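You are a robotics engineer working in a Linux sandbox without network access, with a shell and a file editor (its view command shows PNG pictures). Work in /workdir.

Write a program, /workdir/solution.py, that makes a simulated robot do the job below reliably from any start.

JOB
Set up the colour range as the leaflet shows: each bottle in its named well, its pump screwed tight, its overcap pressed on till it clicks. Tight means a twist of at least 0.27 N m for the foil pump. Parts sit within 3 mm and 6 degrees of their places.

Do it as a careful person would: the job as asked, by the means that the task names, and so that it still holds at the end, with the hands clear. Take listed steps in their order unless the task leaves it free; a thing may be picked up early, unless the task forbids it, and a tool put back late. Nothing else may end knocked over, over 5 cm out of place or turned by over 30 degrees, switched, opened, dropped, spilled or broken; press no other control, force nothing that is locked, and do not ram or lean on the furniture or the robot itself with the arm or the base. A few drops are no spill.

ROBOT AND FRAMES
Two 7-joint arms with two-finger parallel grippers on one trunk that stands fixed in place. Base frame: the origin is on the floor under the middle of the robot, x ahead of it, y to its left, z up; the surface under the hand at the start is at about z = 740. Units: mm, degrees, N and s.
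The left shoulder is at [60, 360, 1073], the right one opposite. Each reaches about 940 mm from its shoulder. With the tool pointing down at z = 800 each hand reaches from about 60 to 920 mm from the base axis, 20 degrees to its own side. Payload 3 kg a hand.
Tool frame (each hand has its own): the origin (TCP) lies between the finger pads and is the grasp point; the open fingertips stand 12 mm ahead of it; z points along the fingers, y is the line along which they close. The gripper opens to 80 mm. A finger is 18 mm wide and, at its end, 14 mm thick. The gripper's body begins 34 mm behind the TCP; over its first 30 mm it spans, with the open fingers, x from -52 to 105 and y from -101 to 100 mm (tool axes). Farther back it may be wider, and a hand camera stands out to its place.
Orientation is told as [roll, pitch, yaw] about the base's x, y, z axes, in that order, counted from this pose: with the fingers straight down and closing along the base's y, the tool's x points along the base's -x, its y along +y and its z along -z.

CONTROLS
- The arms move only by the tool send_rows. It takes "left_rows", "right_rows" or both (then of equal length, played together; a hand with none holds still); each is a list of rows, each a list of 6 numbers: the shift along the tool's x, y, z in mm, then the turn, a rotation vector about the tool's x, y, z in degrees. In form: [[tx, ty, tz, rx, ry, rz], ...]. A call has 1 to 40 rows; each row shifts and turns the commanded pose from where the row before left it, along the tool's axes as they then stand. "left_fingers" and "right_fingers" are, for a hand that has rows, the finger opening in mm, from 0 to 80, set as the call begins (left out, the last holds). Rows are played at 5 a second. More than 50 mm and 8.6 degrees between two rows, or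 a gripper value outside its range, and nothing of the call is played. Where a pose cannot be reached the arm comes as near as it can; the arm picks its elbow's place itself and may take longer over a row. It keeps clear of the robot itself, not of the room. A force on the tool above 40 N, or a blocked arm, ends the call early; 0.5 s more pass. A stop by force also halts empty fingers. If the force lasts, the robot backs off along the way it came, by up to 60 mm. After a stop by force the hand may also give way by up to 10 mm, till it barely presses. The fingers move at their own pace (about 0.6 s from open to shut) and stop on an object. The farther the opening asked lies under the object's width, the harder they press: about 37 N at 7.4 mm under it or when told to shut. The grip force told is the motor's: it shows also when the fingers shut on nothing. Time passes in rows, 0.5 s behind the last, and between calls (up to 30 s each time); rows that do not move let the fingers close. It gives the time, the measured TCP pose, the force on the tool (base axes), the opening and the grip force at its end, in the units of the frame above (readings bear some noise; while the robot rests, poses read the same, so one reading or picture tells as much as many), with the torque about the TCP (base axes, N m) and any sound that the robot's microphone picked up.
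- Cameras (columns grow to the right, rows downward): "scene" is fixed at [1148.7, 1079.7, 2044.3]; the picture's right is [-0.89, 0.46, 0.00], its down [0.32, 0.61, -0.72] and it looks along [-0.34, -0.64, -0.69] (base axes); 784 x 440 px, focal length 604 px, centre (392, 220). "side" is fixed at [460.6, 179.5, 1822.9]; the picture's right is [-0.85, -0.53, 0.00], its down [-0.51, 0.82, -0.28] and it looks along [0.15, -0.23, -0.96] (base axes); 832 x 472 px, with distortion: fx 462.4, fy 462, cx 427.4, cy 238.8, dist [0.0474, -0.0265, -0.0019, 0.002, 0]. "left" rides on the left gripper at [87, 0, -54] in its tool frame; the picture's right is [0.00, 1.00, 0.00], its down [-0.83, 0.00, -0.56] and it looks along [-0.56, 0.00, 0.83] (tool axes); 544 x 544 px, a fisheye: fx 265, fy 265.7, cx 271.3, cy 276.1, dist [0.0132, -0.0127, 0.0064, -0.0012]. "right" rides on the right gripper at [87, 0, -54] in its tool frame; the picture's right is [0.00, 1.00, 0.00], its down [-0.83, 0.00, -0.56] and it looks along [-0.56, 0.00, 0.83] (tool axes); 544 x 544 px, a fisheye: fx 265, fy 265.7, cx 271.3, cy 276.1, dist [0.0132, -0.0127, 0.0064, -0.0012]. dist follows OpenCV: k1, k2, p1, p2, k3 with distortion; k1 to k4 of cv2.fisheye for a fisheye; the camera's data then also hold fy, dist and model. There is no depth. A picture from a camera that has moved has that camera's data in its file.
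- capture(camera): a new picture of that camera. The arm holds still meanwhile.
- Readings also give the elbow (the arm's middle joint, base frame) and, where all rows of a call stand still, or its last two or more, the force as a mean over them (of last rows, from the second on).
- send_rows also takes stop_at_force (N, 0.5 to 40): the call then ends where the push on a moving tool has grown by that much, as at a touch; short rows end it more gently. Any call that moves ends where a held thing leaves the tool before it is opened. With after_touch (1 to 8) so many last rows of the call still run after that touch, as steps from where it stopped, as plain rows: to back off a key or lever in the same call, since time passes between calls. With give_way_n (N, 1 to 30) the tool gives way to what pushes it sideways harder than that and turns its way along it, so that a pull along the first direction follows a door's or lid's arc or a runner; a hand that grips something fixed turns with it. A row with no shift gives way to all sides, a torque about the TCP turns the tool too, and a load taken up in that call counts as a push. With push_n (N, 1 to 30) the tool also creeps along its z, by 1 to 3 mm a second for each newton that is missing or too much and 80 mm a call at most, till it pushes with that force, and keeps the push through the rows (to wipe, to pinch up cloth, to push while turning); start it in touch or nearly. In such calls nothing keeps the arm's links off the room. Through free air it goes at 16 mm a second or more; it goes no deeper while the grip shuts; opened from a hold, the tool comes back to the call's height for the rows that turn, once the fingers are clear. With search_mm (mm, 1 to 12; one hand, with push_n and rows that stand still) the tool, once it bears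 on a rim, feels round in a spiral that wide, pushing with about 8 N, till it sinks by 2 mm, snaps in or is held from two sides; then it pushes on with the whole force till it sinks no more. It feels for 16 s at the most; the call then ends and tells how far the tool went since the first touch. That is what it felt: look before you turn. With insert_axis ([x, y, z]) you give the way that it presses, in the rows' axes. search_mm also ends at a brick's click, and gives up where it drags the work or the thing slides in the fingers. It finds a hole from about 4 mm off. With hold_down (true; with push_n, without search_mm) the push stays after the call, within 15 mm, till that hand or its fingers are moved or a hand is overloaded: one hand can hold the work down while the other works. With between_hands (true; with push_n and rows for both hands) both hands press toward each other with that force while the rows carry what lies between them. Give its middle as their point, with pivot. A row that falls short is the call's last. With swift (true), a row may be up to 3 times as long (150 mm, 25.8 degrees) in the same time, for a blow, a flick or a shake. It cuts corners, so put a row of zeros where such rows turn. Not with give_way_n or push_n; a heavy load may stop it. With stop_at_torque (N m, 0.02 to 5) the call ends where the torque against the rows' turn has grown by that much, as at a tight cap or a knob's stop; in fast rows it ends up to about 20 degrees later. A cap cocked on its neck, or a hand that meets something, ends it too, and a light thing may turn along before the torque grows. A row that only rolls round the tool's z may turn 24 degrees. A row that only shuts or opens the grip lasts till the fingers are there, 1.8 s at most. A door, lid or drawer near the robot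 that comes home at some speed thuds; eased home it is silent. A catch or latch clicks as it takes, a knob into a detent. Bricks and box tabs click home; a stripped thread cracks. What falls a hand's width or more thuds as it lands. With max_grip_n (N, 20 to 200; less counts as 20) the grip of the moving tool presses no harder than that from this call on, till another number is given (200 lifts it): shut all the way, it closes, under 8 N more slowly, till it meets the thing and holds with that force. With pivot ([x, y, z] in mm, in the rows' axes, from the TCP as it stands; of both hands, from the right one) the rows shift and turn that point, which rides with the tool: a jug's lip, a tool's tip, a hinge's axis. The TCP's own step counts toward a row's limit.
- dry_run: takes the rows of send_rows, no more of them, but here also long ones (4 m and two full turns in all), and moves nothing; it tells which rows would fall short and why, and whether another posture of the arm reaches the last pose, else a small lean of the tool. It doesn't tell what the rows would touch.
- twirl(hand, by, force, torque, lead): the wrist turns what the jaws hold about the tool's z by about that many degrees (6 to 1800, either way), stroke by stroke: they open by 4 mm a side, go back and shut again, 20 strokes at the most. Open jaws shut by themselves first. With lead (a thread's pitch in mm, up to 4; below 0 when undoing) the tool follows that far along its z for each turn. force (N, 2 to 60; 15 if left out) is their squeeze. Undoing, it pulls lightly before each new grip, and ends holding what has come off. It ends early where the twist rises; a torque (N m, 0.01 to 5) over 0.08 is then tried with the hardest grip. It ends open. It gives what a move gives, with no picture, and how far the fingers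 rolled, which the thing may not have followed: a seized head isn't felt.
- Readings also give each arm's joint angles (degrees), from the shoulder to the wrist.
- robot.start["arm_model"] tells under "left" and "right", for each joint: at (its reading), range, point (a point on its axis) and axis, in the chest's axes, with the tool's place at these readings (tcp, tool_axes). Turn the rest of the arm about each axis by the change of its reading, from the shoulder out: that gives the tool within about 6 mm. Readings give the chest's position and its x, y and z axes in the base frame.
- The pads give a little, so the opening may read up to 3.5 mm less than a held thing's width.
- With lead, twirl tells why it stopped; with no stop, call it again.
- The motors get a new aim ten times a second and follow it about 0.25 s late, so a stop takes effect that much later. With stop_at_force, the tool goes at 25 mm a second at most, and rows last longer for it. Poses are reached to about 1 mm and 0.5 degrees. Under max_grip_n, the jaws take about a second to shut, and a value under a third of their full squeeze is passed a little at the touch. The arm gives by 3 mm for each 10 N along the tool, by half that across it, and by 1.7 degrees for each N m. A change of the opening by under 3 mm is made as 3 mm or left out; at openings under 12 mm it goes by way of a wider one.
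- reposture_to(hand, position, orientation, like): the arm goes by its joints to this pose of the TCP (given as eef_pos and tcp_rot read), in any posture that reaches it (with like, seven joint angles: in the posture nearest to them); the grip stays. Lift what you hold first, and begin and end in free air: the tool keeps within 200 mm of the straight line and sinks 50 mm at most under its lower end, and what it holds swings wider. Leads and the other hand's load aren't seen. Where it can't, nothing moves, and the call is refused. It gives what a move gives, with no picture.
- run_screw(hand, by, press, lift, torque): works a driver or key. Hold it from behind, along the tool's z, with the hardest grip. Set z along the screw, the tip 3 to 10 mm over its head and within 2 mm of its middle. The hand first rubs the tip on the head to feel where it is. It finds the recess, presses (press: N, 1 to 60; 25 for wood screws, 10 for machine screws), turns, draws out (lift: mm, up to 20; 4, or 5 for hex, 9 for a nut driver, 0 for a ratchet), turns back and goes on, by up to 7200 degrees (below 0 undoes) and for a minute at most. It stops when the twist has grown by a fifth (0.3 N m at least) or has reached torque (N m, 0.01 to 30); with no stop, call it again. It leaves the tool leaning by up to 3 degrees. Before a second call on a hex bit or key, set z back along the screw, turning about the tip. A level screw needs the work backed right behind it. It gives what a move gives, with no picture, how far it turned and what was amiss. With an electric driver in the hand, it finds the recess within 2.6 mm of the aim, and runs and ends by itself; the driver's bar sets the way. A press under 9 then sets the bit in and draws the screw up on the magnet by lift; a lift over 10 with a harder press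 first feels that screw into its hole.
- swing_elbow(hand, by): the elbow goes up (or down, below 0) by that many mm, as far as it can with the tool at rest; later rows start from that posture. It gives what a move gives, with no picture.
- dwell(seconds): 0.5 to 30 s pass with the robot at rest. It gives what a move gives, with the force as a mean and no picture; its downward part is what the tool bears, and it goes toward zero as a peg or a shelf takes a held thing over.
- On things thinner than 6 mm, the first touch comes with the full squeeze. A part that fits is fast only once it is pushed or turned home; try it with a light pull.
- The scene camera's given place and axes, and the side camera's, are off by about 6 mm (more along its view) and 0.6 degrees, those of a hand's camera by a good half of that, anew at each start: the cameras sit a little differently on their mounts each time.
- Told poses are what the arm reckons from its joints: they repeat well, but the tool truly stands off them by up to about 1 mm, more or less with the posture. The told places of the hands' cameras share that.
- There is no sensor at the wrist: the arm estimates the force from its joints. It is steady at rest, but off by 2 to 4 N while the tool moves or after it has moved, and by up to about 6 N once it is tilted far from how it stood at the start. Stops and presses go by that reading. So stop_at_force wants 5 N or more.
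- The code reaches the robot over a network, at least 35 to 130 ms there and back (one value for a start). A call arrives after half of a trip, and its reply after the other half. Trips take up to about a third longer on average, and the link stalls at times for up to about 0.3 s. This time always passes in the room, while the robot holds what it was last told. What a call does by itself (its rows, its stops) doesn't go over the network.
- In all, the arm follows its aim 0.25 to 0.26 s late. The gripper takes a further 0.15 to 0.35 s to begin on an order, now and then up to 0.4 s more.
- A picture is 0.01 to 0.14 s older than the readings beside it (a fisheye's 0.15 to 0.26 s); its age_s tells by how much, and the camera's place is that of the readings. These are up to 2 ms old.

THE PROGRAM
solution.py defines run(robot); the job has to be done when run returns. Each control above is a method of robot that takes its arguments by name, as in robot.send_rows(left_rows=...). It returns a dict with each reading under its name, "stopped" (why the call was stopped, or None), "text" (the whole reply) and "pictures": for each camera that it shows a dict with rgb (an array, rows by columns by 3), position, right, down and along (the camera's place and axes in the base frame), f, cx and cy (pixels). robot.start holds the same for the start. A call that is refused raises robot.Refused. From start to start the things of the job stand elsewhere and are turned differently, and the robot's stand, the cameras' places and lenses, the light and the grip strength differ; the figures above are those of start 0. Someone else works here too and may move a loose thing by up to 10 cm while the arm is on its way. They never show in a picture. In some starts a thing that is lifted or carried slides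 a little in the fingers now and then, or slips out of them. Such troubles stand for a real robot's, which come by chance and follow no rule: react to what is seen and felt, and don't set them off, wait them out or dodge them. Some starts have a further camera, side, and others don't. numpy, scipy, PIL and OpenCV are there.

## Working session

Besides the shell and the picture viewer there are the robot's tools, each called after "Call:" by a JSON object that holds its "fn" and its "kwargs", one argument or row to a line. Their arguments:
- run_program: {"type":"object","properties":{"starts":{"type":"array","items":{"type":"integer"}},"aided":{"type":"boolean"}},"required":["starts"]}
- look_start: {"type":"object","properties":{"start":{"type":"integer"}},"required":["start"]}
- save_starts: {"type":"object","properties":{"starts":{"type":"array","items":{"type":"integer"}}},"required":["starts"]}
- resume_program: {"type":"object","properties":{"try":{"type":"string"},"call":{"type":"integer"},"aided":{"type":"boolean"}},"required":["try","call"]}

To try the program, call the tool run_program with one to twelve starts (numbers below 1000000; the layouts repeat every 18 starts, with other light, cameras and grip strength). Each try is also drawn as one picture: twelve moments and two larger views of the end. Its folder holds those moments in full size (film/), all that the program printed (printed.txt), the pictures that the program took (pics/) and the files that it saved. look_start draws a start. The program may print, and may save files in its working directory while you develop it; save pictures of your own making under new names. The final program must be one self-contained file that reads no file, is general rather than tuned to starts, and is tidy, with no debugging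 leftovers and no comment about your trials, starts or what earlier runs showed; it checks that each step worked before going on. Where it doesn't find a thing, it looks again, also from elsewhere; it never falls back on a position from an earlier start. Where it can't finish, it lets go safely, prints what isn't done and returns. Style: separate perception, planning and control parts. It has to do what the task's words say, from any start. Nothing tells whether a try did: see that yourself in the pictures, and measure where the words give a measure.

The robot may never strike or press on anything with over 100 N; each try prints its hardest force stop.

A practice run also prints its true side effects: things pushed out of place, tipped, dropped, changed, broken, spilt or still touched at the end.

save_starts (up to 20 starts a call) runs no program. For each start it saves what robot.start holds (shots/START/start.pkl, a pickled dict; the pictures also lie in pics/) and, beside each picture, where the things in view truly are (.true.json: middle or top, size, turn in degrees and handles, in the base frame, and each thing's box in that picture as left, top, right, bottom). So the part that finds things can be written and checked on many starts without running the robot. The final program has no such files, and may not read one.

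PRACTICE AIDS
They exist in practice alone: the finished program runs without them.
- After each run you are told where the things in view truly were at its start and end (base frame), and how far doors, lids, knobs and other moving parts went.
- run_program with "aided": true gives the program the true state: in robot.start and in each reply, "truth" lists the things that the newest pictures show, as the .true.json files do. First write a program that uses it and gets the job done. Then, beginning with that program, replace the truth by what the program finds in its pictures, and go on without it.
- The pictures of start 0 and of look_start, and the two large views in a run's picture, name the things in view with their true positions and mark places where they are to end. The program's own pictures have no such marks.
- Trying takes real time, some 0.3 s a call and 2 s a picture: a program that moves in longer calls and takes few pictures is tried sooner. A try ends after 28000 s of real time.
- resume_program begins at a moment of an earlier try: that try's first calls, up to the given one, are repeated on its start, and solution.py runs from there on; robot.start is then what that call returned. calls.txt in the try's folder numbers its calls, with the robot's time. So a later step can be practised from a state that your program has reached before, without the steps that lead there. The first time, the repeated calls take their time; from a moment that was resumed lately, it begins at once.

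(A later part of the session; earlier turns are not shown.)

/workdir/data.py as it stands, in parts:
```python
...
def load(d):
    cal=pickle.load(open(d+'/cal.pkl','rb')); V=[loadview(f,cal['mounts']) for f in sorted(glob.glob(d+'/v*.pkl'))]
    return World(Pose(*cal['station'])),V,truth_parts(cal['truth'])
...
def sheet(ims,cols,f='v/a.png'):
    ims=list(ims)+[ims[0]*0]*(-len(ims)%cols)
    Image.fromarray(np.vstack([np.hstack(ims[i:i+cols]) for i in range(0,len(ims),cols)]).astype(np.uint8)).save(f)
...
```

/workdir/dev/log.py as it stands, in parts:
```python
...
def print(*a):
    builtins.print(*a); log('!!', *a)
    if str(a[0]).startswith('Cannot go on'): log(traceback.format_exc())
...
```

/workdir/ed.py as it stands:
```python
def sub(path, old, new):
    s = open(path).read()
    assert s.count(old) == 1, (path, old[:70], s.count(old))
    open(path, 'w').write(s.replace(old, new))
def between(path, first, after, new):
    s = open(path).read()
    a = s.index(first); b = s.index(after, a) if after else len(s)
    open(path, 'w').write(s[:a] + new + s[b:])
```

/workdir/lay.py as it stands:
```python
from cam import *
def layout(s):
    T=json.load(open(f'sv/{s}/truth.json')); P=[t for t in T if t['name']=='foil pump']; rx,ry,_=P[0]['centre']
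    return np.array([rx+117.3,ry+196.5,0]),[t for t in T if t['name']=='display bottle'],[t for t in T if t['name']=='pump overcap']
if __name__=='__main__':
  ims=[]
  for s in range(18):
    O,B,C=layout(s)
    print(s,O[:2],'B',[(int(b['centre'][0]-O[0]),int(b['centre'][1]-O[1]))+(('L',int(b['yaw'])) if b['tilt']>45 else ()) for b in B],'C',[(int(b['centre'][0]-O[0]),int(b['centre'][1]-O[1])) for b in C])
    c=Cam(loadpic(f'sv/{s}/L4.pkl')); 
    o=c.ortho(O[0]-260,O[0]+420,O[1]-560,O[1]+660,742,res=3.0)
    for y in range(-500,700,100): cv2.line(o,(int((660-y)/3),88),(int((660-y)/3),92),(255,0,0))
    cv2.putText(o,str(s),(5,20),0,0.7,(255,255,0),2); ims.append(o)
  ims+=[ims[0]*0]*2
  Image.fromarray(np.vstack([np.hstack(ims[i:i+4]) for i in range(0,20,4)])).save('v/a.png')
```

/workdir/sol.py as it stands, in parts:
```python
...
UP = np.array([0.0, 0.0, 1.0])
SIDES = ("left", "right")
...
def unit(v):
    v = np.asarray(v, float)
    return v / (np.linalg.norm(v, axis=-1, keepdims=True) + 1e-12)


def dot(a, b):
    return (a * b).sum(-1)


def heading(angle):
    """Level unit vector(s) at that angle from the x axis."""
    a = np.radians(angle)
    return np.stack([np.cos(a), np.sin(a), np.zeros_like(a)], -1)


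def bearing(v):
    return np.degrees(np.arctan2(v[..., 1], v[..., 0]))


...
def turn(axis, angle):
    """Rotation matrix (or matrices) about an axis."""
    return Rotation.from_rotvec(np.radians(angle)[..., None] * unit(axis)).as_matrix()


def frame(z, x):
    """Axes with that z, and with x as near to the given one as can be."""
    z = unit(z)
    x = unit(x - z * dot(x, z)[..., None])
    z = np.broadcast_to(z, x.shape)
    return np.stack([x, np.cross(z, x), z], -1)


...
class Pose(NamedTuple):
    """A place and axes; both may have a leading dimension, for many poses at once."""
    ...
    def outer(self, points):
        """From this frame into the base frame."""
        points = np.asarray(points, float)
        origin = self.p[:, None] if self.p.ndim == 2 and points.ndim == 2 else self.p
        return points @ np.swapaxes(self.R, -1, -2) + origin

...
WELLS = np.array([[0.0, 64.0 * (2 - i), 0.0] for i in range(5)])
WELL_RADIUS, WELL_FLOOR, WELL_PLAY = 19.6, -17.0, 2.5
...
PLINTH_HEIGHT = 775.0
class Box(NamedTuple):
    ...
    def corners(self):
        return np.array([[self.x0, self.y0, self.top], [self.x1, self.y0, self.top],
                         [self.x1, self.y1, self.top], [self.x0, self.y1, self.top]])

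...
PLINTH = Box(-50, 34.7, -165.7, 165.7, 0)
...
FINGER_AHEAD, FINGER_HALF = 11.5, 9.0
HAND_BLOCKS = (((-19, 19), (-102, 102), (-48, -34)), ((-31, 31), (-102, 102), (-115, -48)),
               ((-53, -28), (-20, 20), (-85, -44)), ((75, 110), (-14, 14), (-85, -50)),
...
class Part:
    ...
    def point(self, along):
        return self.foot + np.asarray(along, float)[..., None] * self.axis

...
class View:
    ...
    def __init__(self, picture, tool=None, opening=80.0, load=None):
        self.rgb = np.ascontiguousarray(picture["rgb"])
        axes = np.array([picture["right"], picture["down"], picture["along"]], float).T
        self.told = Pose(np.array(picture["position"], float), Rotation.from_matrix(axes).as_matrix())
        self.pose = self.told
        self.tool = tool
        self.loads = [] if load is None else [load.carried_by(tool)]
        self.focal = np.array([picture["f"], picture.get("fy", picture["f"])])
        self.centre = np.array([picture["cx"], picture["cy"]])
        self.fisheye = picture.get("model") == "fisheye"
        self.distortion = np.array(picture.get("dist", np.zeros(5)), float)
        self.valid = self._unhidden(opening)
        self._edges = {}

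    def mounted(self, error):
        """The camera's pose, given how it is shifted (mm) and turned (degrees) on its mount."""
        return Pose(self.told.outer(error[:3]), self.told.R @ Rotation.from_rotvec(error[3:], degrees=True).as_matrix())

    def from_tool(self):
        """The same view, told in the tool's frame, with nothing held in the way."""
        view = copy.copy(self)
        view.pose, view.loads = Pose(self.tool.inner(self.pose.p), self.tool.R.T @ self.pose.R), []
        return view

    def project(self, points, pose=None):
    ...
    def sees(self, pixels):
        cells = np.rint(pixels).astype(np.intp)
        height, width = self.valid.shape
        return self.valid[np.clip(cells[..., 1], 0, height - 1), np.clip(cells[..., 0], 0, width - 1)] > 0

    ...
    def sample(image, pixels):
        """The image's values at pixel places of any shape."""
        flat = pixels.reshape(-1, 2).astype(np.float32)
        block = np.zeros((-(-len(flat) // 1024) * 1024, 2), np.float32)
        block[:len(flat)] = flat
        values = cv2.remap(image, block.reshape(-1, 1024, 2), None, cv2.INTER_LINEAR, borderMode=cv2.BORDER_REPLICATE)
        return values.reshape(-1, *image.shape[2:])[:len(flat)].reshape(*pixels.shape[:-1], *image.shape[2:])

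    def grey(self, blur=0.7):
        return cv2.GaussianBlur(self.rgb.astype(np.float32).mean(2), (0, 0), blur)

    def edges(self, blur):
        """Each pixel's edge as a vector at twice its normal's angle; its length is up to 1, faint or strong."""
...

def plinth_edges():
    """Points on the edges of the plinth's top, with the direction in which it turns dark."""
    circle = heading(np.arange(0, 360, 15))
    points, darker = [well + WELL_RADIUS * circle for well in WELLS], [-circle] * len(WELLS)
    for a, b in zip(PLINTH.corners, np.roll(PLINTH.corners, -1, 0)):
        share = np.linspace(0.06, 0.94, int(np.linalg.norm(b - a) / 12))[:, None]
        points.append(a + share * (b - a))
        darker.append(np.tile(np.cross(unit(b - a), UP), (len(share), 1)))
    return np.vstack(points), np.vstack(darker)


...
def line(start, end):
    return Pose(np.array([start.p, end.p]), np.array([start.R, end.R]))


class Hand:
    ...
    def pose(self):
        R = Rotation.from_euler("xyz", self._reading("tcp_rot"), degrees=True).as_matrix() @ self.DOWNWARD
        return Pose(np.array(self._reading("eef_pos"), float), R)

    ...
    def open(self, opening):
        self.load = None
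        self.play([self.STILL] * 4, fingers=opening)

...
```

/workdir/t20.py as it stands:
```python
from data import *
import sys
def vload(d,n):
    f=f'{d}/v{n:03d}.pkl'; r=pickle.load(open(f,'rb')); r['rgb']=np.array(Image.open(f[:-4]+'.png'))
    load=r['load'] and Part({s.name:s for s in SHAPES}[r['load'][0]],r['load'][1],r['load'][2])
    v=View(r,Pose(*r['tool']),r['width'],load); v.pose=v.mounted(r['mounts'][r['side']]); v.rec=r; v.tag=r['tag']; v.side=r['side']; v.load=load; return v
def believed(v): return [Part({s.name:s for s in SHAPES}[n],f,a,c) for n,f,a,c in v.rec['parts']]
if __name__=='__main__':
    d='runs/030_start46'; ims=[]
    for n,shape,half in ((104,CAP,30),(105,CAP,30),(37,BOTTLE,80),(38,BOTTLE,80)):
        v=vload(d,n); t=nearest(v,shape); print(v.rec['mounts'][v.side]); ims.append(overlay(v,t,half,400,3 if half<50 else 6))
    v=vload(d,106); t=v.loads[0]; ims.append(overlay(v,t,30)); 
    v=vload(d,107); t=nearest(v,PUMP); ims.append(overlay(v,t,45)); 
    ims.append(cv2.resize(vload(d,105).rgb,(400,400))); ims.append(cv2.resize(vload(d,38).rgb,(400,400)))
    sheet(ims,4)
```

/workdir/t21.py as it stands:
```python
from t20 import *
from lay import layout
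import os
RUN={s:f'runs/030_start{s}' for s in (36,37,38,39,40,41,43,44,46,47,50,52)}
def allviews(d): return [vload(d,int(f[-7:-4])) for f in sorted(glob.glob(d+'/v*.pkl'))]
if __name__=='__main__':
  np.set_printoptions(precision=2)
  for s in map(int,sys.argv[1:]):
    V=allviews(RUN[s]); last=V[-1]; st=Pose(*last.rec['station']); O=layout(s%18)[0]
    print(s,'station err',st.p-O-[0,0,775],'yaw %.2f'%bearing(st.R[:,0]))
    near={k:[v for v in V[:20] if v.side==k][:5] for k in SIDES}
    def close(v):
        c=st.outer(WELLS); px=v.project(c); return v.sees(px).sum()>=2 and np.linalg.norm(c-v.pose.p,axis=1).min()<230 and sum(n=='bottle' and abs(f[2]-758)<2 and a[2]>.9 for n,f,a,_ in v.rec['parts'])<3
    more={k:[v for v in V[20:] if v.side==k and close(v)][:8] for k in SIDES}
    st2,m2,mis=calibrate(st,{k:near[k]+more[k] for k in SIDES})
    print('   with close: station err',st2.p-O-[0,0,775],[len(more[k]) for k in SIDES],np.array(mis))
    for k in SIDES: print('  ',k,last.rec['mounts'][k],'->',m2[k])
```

View /workdir/v/a.png

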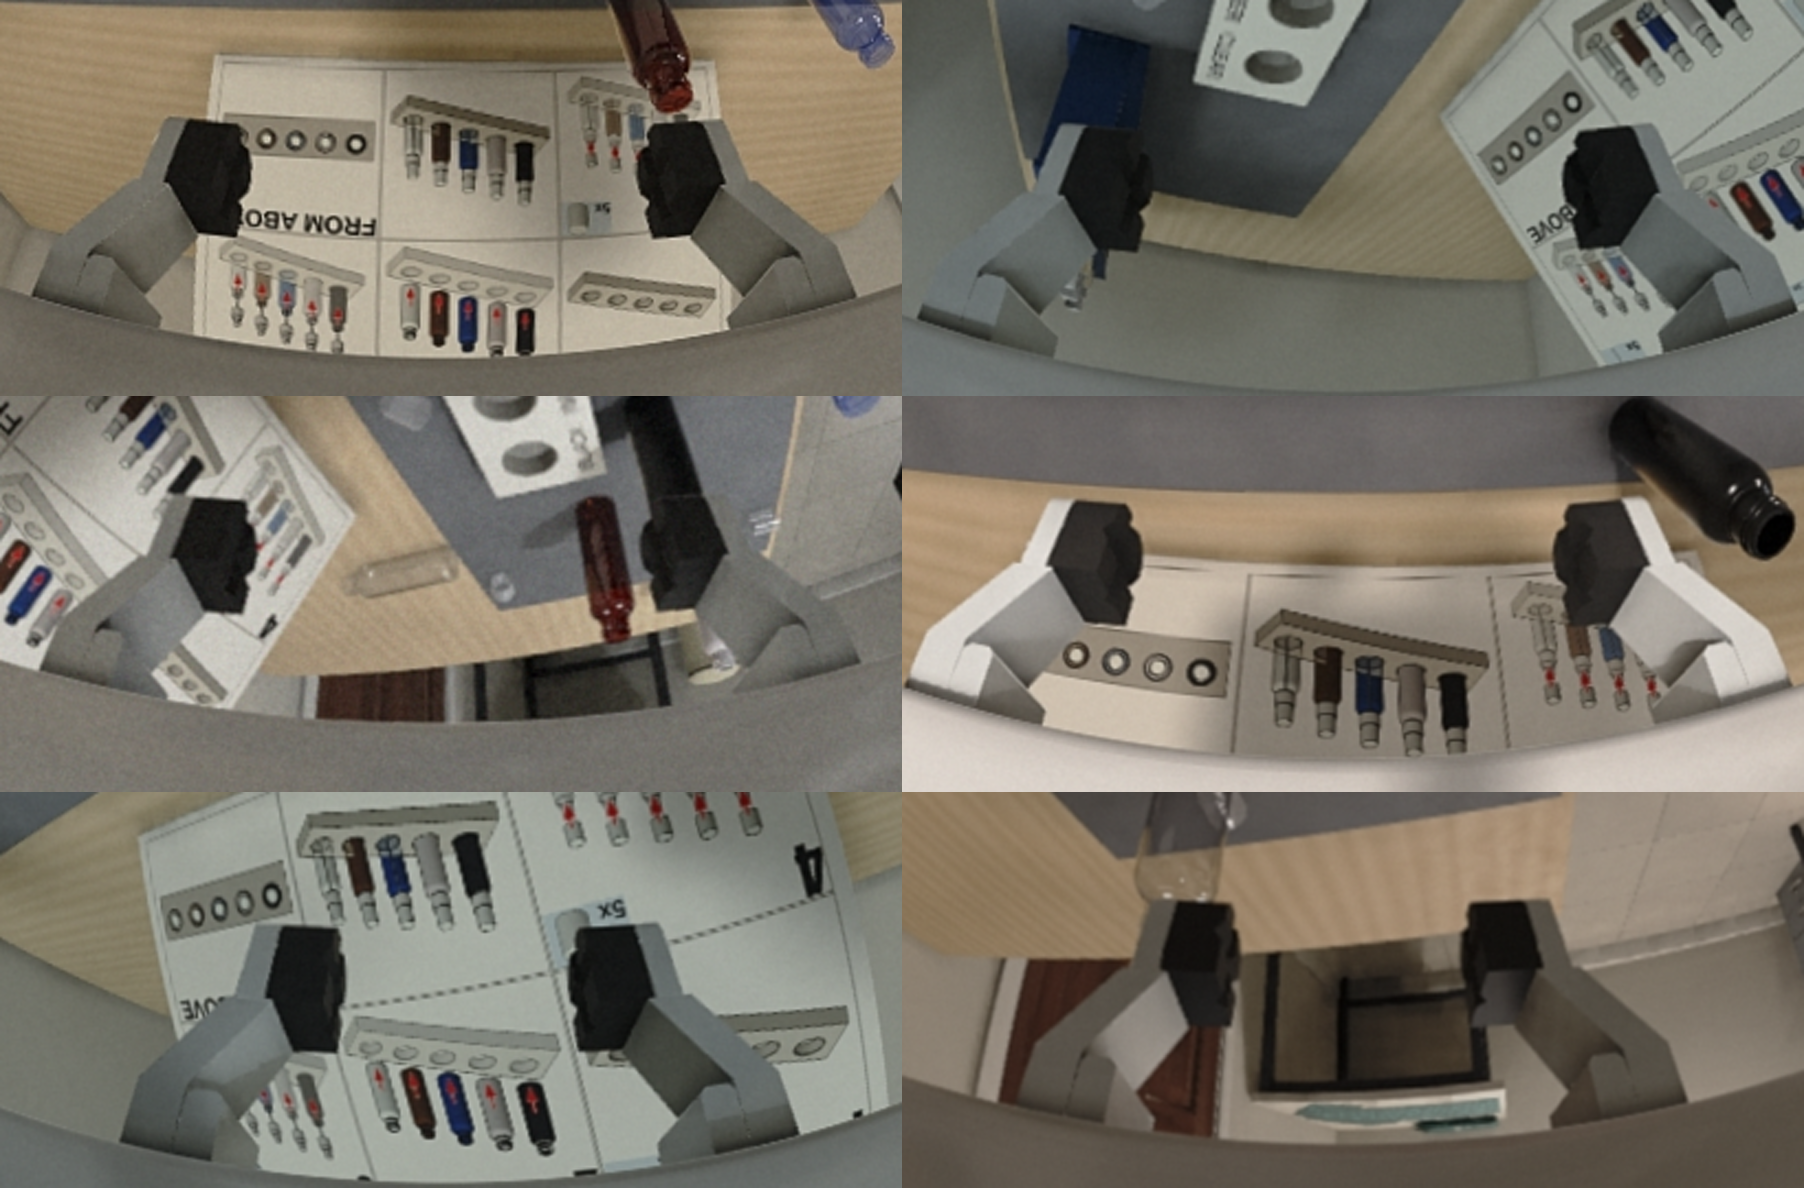

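```bash
cd /workdir && cat > t23.py <<'EOF'
from t21 import *
np.set_printoptions(precision=2)
D=[]
for s in RUN:
    V=[vload(RUN[s],n) for n in range(1,22)]; m=V[-1].rec['mounts']
    for k in SIDES:
        W=[v for v in V[:20] if v.side==k]; v=W[0]; v.pose=v.mounted(m[k]); t=v.from_tool(); t.rgb=np.mean([w.rgb for w in W],0); t.w=np.mean([w.rec['width'] for w in W]); t.name=(s,k); D.append(t)
# rectified mean image on the plane x=9
ys,zs=np.arange(30,70,.1),np.arange(18,-32,-.1); Y,Z=np.meshgrid(ys,zs); ims=[]
for sign in (1,-1):
    P=np.stack([0*Y+9,sign*Y,Z],-1); im=np.mean([cv2.remap(t.rgb.astype(np.float32),t.project(P).astype(np.float32),None,cv2.INTER_CUBIC) for t in D],0); im=np.clip(im*1.8,0,255).astype(np.uint8).copy()
    for y in range(30,70,5): cv2.line(im,((y-30)*10,0),((y-30)*10,8),(255,0,0)); cv2.putText(im,str(y),((y-30)*10,20),0,.4,(255,0,0))
    for z in range(15,-32,-5): cv2.line(im,(0,(18-z)*10),(8,(18-z)*10),(255,0,0)); cv2.putText(im,str(z),(10,(18-z)*10+4),0,.4,(255,0,0))
    ims.append(im)
sheet(ims,2); pickle.dump(D,open('v/pads.pkl','wb'))
EOF
python t23.py
```

```text
(no output)
```

View /workdir/v/a.png

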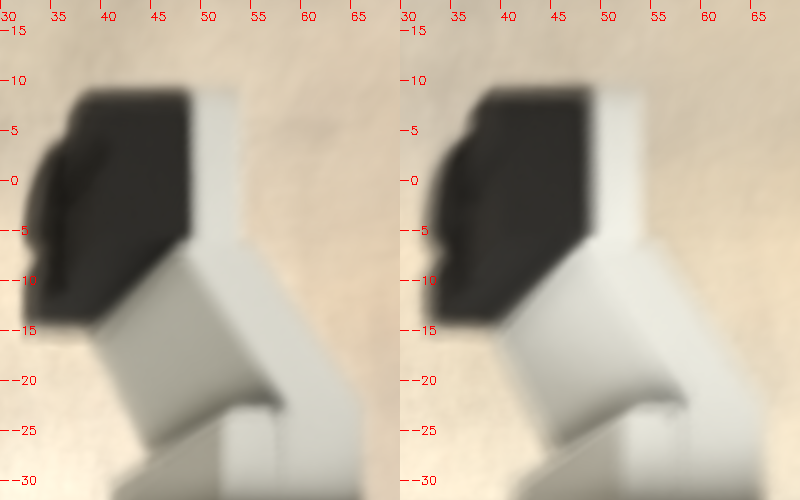

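```bash
cd /workdir && python - <<'EOF'
from ed import *
sub('src/a_model.py','''HAND_BLOCKS = (''','''PAD_OUTLINE = np.array([(9, 1, 9.2), (9, 9.1, 9.2), (9, 9.1, -5.7), (-9, 9.1, -5.7), (-9, 1, -5.7)])    # y from its face
HAND_BLOCKS = (''')
p='src/b1_view.py'
sub(p,"        self.tool = tool\n","        self.tool, self.opening = tool, opening\n")
between(p,'def plinth_edges',None,'''class Edges(NamedTuple):
    """Points on edges between bright and dark: the edge's direction at each, and the way to its dark side."""
    points: np.ndarray
    along: np.ndarray
    darker: np.ndarray

    def carried_by(self, pose):
        return Edges(pose.outer(self.points), self.along @ pose.R.T, self.darker @ pose.R.T)


def straight_edges(corners, spacing, dark):
    """The edges from corner to corner, which turn dark toward the given point."""
    pieces = []
    for a, b in itertools.pairwise(corners):
        points = a + np.linspace(0.1, 0.9, int(np.linalg.norm(b - a) / spacing))[:, None] * (b - a)
        pieces.append((points, np.tile(unit(b - a), (len(points), 1)), unit(dark - points)))
    return Edges(*map(np.vstack, zip(*pieces)))


def plinth_edges():
    """The rim of the plinth's top and those of its wells, in the station's frame."""
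    rim = straight_edges([*PLINTH.corners, PLINTH.corners[0]], 12, np.zeros(3))
    circle = heading(np.arange(0, 360, 15))
    wells = [(well + WELL_RADIUS * circle, np.cross(circle, UP), -circle) for well in WELLS]
    return Edges(*map(np.vstack, zip(rim._replace(darker=-rim.darker), *wells)))


def pad_edges(opening):
    """The outlines of both black finger pads, in the tool's frame."""
    pads = [(PAD_OUTLINE + [0, opening / 2, 0]) * [1, sign, 1] for sign in (1, -1)]
    return Edges(*map(np.vstack, zip(*(straight_edges(pad, 0.6, pad[:-1].mean(0) * [1, 0.9, 1]) for pad in pads))))


def find_steps(view, pose, edges, reach):
    """Near each point of the edges, the place in the picture where it turns dark most sharply; its normal; if it does."""
    pixels = view.project(edges.points, pose)
    along = unit(view.project(edges.points + 0.5 * edges.along, pose) - pixels)
    normal = along[:, ::-1] * [1, -1]
    normal *= np.sign(dot(view.project(edges.points + 0.5 * edges.darker, pose) - pixels, normal))[:, None]
    offsets = np.arange(-reach - 1, reach + 1.01, 0.5)
    profile = view.sample(view.grey(), pixels[:, None] + normal[:, None] * offsets[:, None])
    fall = profile[:, :-2] - profile[:, 2:]
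    peak, each = fall[:, 1:-1].argmax(1) + 1, np.arange(len(pixels))
    before, at, after = fall[each, peak - 1], fall[each, peak], fall[each, peak + 1]
    fine = np.clip(0.5 * (before - after) / np.minimum(before - 2 * at + after, -1e-6), -1, 1)
    return pixels + normal * (offsets[peak + 1] + 0.5 * fine)[:, None], normal, at > 4


def calibrate(station, views):
    """Fits the station's pose and each hand camera's mount to the plinth and the finger pads in {side: views}.

    Returns the station, the mounts' errors, and each view's misfit in pixels.
    """
    plinth = plinth_edges()
    shots = [(slice(4 + 6 * i, 10 + 6 * i), view, pad_edges(view.opening).carried_by(view.tool))
             for i, side in enumerate(views) for view in views[side]]
    x = np.r_[station.p, bearing(station.R[:, 0]), np.zeros(6 * len(views))]
    spread = np.tile([4, 4, 6, 0.3, 0.3, 0.3], len(views))

    def misfits(x):
        rims = Pose(x[:3], turn(UP, x[3])).outer(plinth.points)
        return [dot(view.project(np.vstack([rims, pads.points]), view.mounted(x[mount])) - found, normal)[used]
                for (mount, view, pads), (found, normal, used) in zip(shots, steps)]

    for stage, reach in enumerate((14, 10, 6, 3, 3, 2, 2)):
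        rims, steps = plinth.carried_by(Pose(x[:3], turn(UP, x[3]))), []
        for mount, view, pads in shots:
            far, near = (find_steps(view, view.mounted(x[mount]), *both) for both in ((rims, reach), (pads, 3 * reach)))
            found, normal, used = map(np.concatenate, zip(far, near))
            steps.append((found, normal, used & np.r_[view.sees(far[0]), np.full(len(pads.points), stage > 2)]))
        # The views tell the height only weakly: where they agree with the table's known height, it is kept.
        free = np.ones(len(x))
        if reach <= 2 and abs(x[2] - PLINTH_HEIGHT) < 4:
            x[2], free[2] = PLINTH_HEIGHT, 0
        x = x + free * least_squares(
            lambda step: np.concatenate(misfits(x + free * step) + [(x + step)[4:] / spread]), 0 * x,
            loss="soft_l1" if stage < 4 else "cauchy", f_scale=0.5).x
    mounts = {side: x[4 + 6 * i:10 + 6 * i] for i, side in enumerate(views)}
    return Pose(x[:3], turn(UP, x[3])), mounts, [np.median(np.abs(m)) if len(m) > 30 else np.inf for m in misfits(x)]
''')
EOF
python build.py dev/log.py; cat > t24.py <<'EOF'
from t21 import *
import sol
np.set_printoptions(precision=2)
D=pickle.load(open('v/pads.pkl','rb'))
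# fit the outline's numbers
def outline_of(x): return np.array([(9,1,x[0]),(9,x[1],x[0]),(9,x[1],x[2]),(-9,x[3],x[4]),(-9,1,x[4])])
x=np.array([9.2,9.1,-5.7,9.1,-5.7])
for it in range(3):
    sol.PAD_OUTLINE=outline_of(x); S=[find_steps(t,t.pose,pad_edges(t.w),5) for t in D]; n=len(S[0][0])
    def res(y):
        out=[]
        for t,(f,nn,ok) in zip(D,S):
            e0=pad_edges(t.w); k=[int(np.linalg.norm(b-a)/.6) for a,b in itertools.pairwise(outline_of(x))]
            P=np.vstack([a+np.linspace(.1,.9,c)[:,None]*(b-a) for sg in (1,-1) for (a,b),c in zip(itertools.pairwise((outline_of(y)+[0,t.w/2,0])*[1,sg,1]),k)])
            out.append(dot(t.project(P)-f,nn)[ok])
        return np.concatenate(out)
    r=least_squares(res,x,loss='soft_l1'); x=r.x; print(x,np.std(r.fun),len(r.fun),n*len(D))
EOF
python t24.py
```

```text
2303 lines
[ 9.1   9.16 -4.97  8.59 -5.52] 1.2488562164865944 3840 3840
[ 9.11  9.16 -5.    8.57 -5.52] 1.2478385694573502 3744 3744
[ 9.11  9.16 -5.    8.57 -5.52] 1.2472705920677967 3744 3744
```

```bash
cd /workdir; ls; wc -l src/*.py; ls runs 2>/dev/null | tail -5; cat build.py ed.py
```

```text
base.py
build.py
cam.py
caprows.pkl
crops.py
data.py
dev
ed.py
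ex1.py
ex10.py
ex11.py
ex12.py
ex2.py
ex3.py
ex4.py
ex5.py
ex6.py
ex7.py
ex8.py
ex9.py
fit0.py
jobsim.py
kin.py
lay.py
leaf.py
leaflets.pkl
meas.py
mont.py
pics
prof.py
runs
scr.py
scr2.py
shots
sol.py
solution.py
src
src_v1
src_v2
src_v3
start0
sv
t1.py
t10.py
t11.py
t12.py
t13.py
t14.py
t15.py
t16.py
t17.py
t18.py
t19.py
t2.py
t20.py
t21.py
t22.py
t23.py
t24.py
t3.py
t4.py
t5.py
t6.py
t7.py
t8.py
t9.py
t_kin.py
truth.py
v
vg.py
   338 src/a_model.py
   212 src/b1_view.py
   142 src/b2_parts.py
   150 src/b2b_contour.py
    24 src/b3_leaflet.py
    60 src/b4_looks.py
   261 src/c1_plan.py
   184 src/c2_grips.py
   211 src/d_control.py
    64 src/e1_crew.py
   185 src/e2_eyes.py
   191 src/e3_skills.py
   159 src/e4_job.py
  2181 total
030_start44
030_start46
030_start47
030_start50
030_start52
import sys,glob
def source(extra=()):
    return ''.join(open(f).read() for f in sorted(glob.glob('/workdir/src/*.py'))+list(extra))
if __name__=='__main__':
    s=source(sys.argv[1:]); compile(s,'solution.py','exec'); open('/workdir/solution.py','w').write(s); open('/workdir/sol.py','w').write(source())
    print(len(s.split('\n')),'lines')
def sub(path, old, new):
    s = open(path).read()
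    assert s.count(old) == 1, (path, old[:70], s.count(old))
    open(path, 'w').write(s.replace(old, new))
def between(path, first, after, new):
    s = open(path).read()
    a = s.index(first); b = s.index(after, a) if after else len(s)
    open(path, 'w').write(s[:a] + new + s[b:])
```

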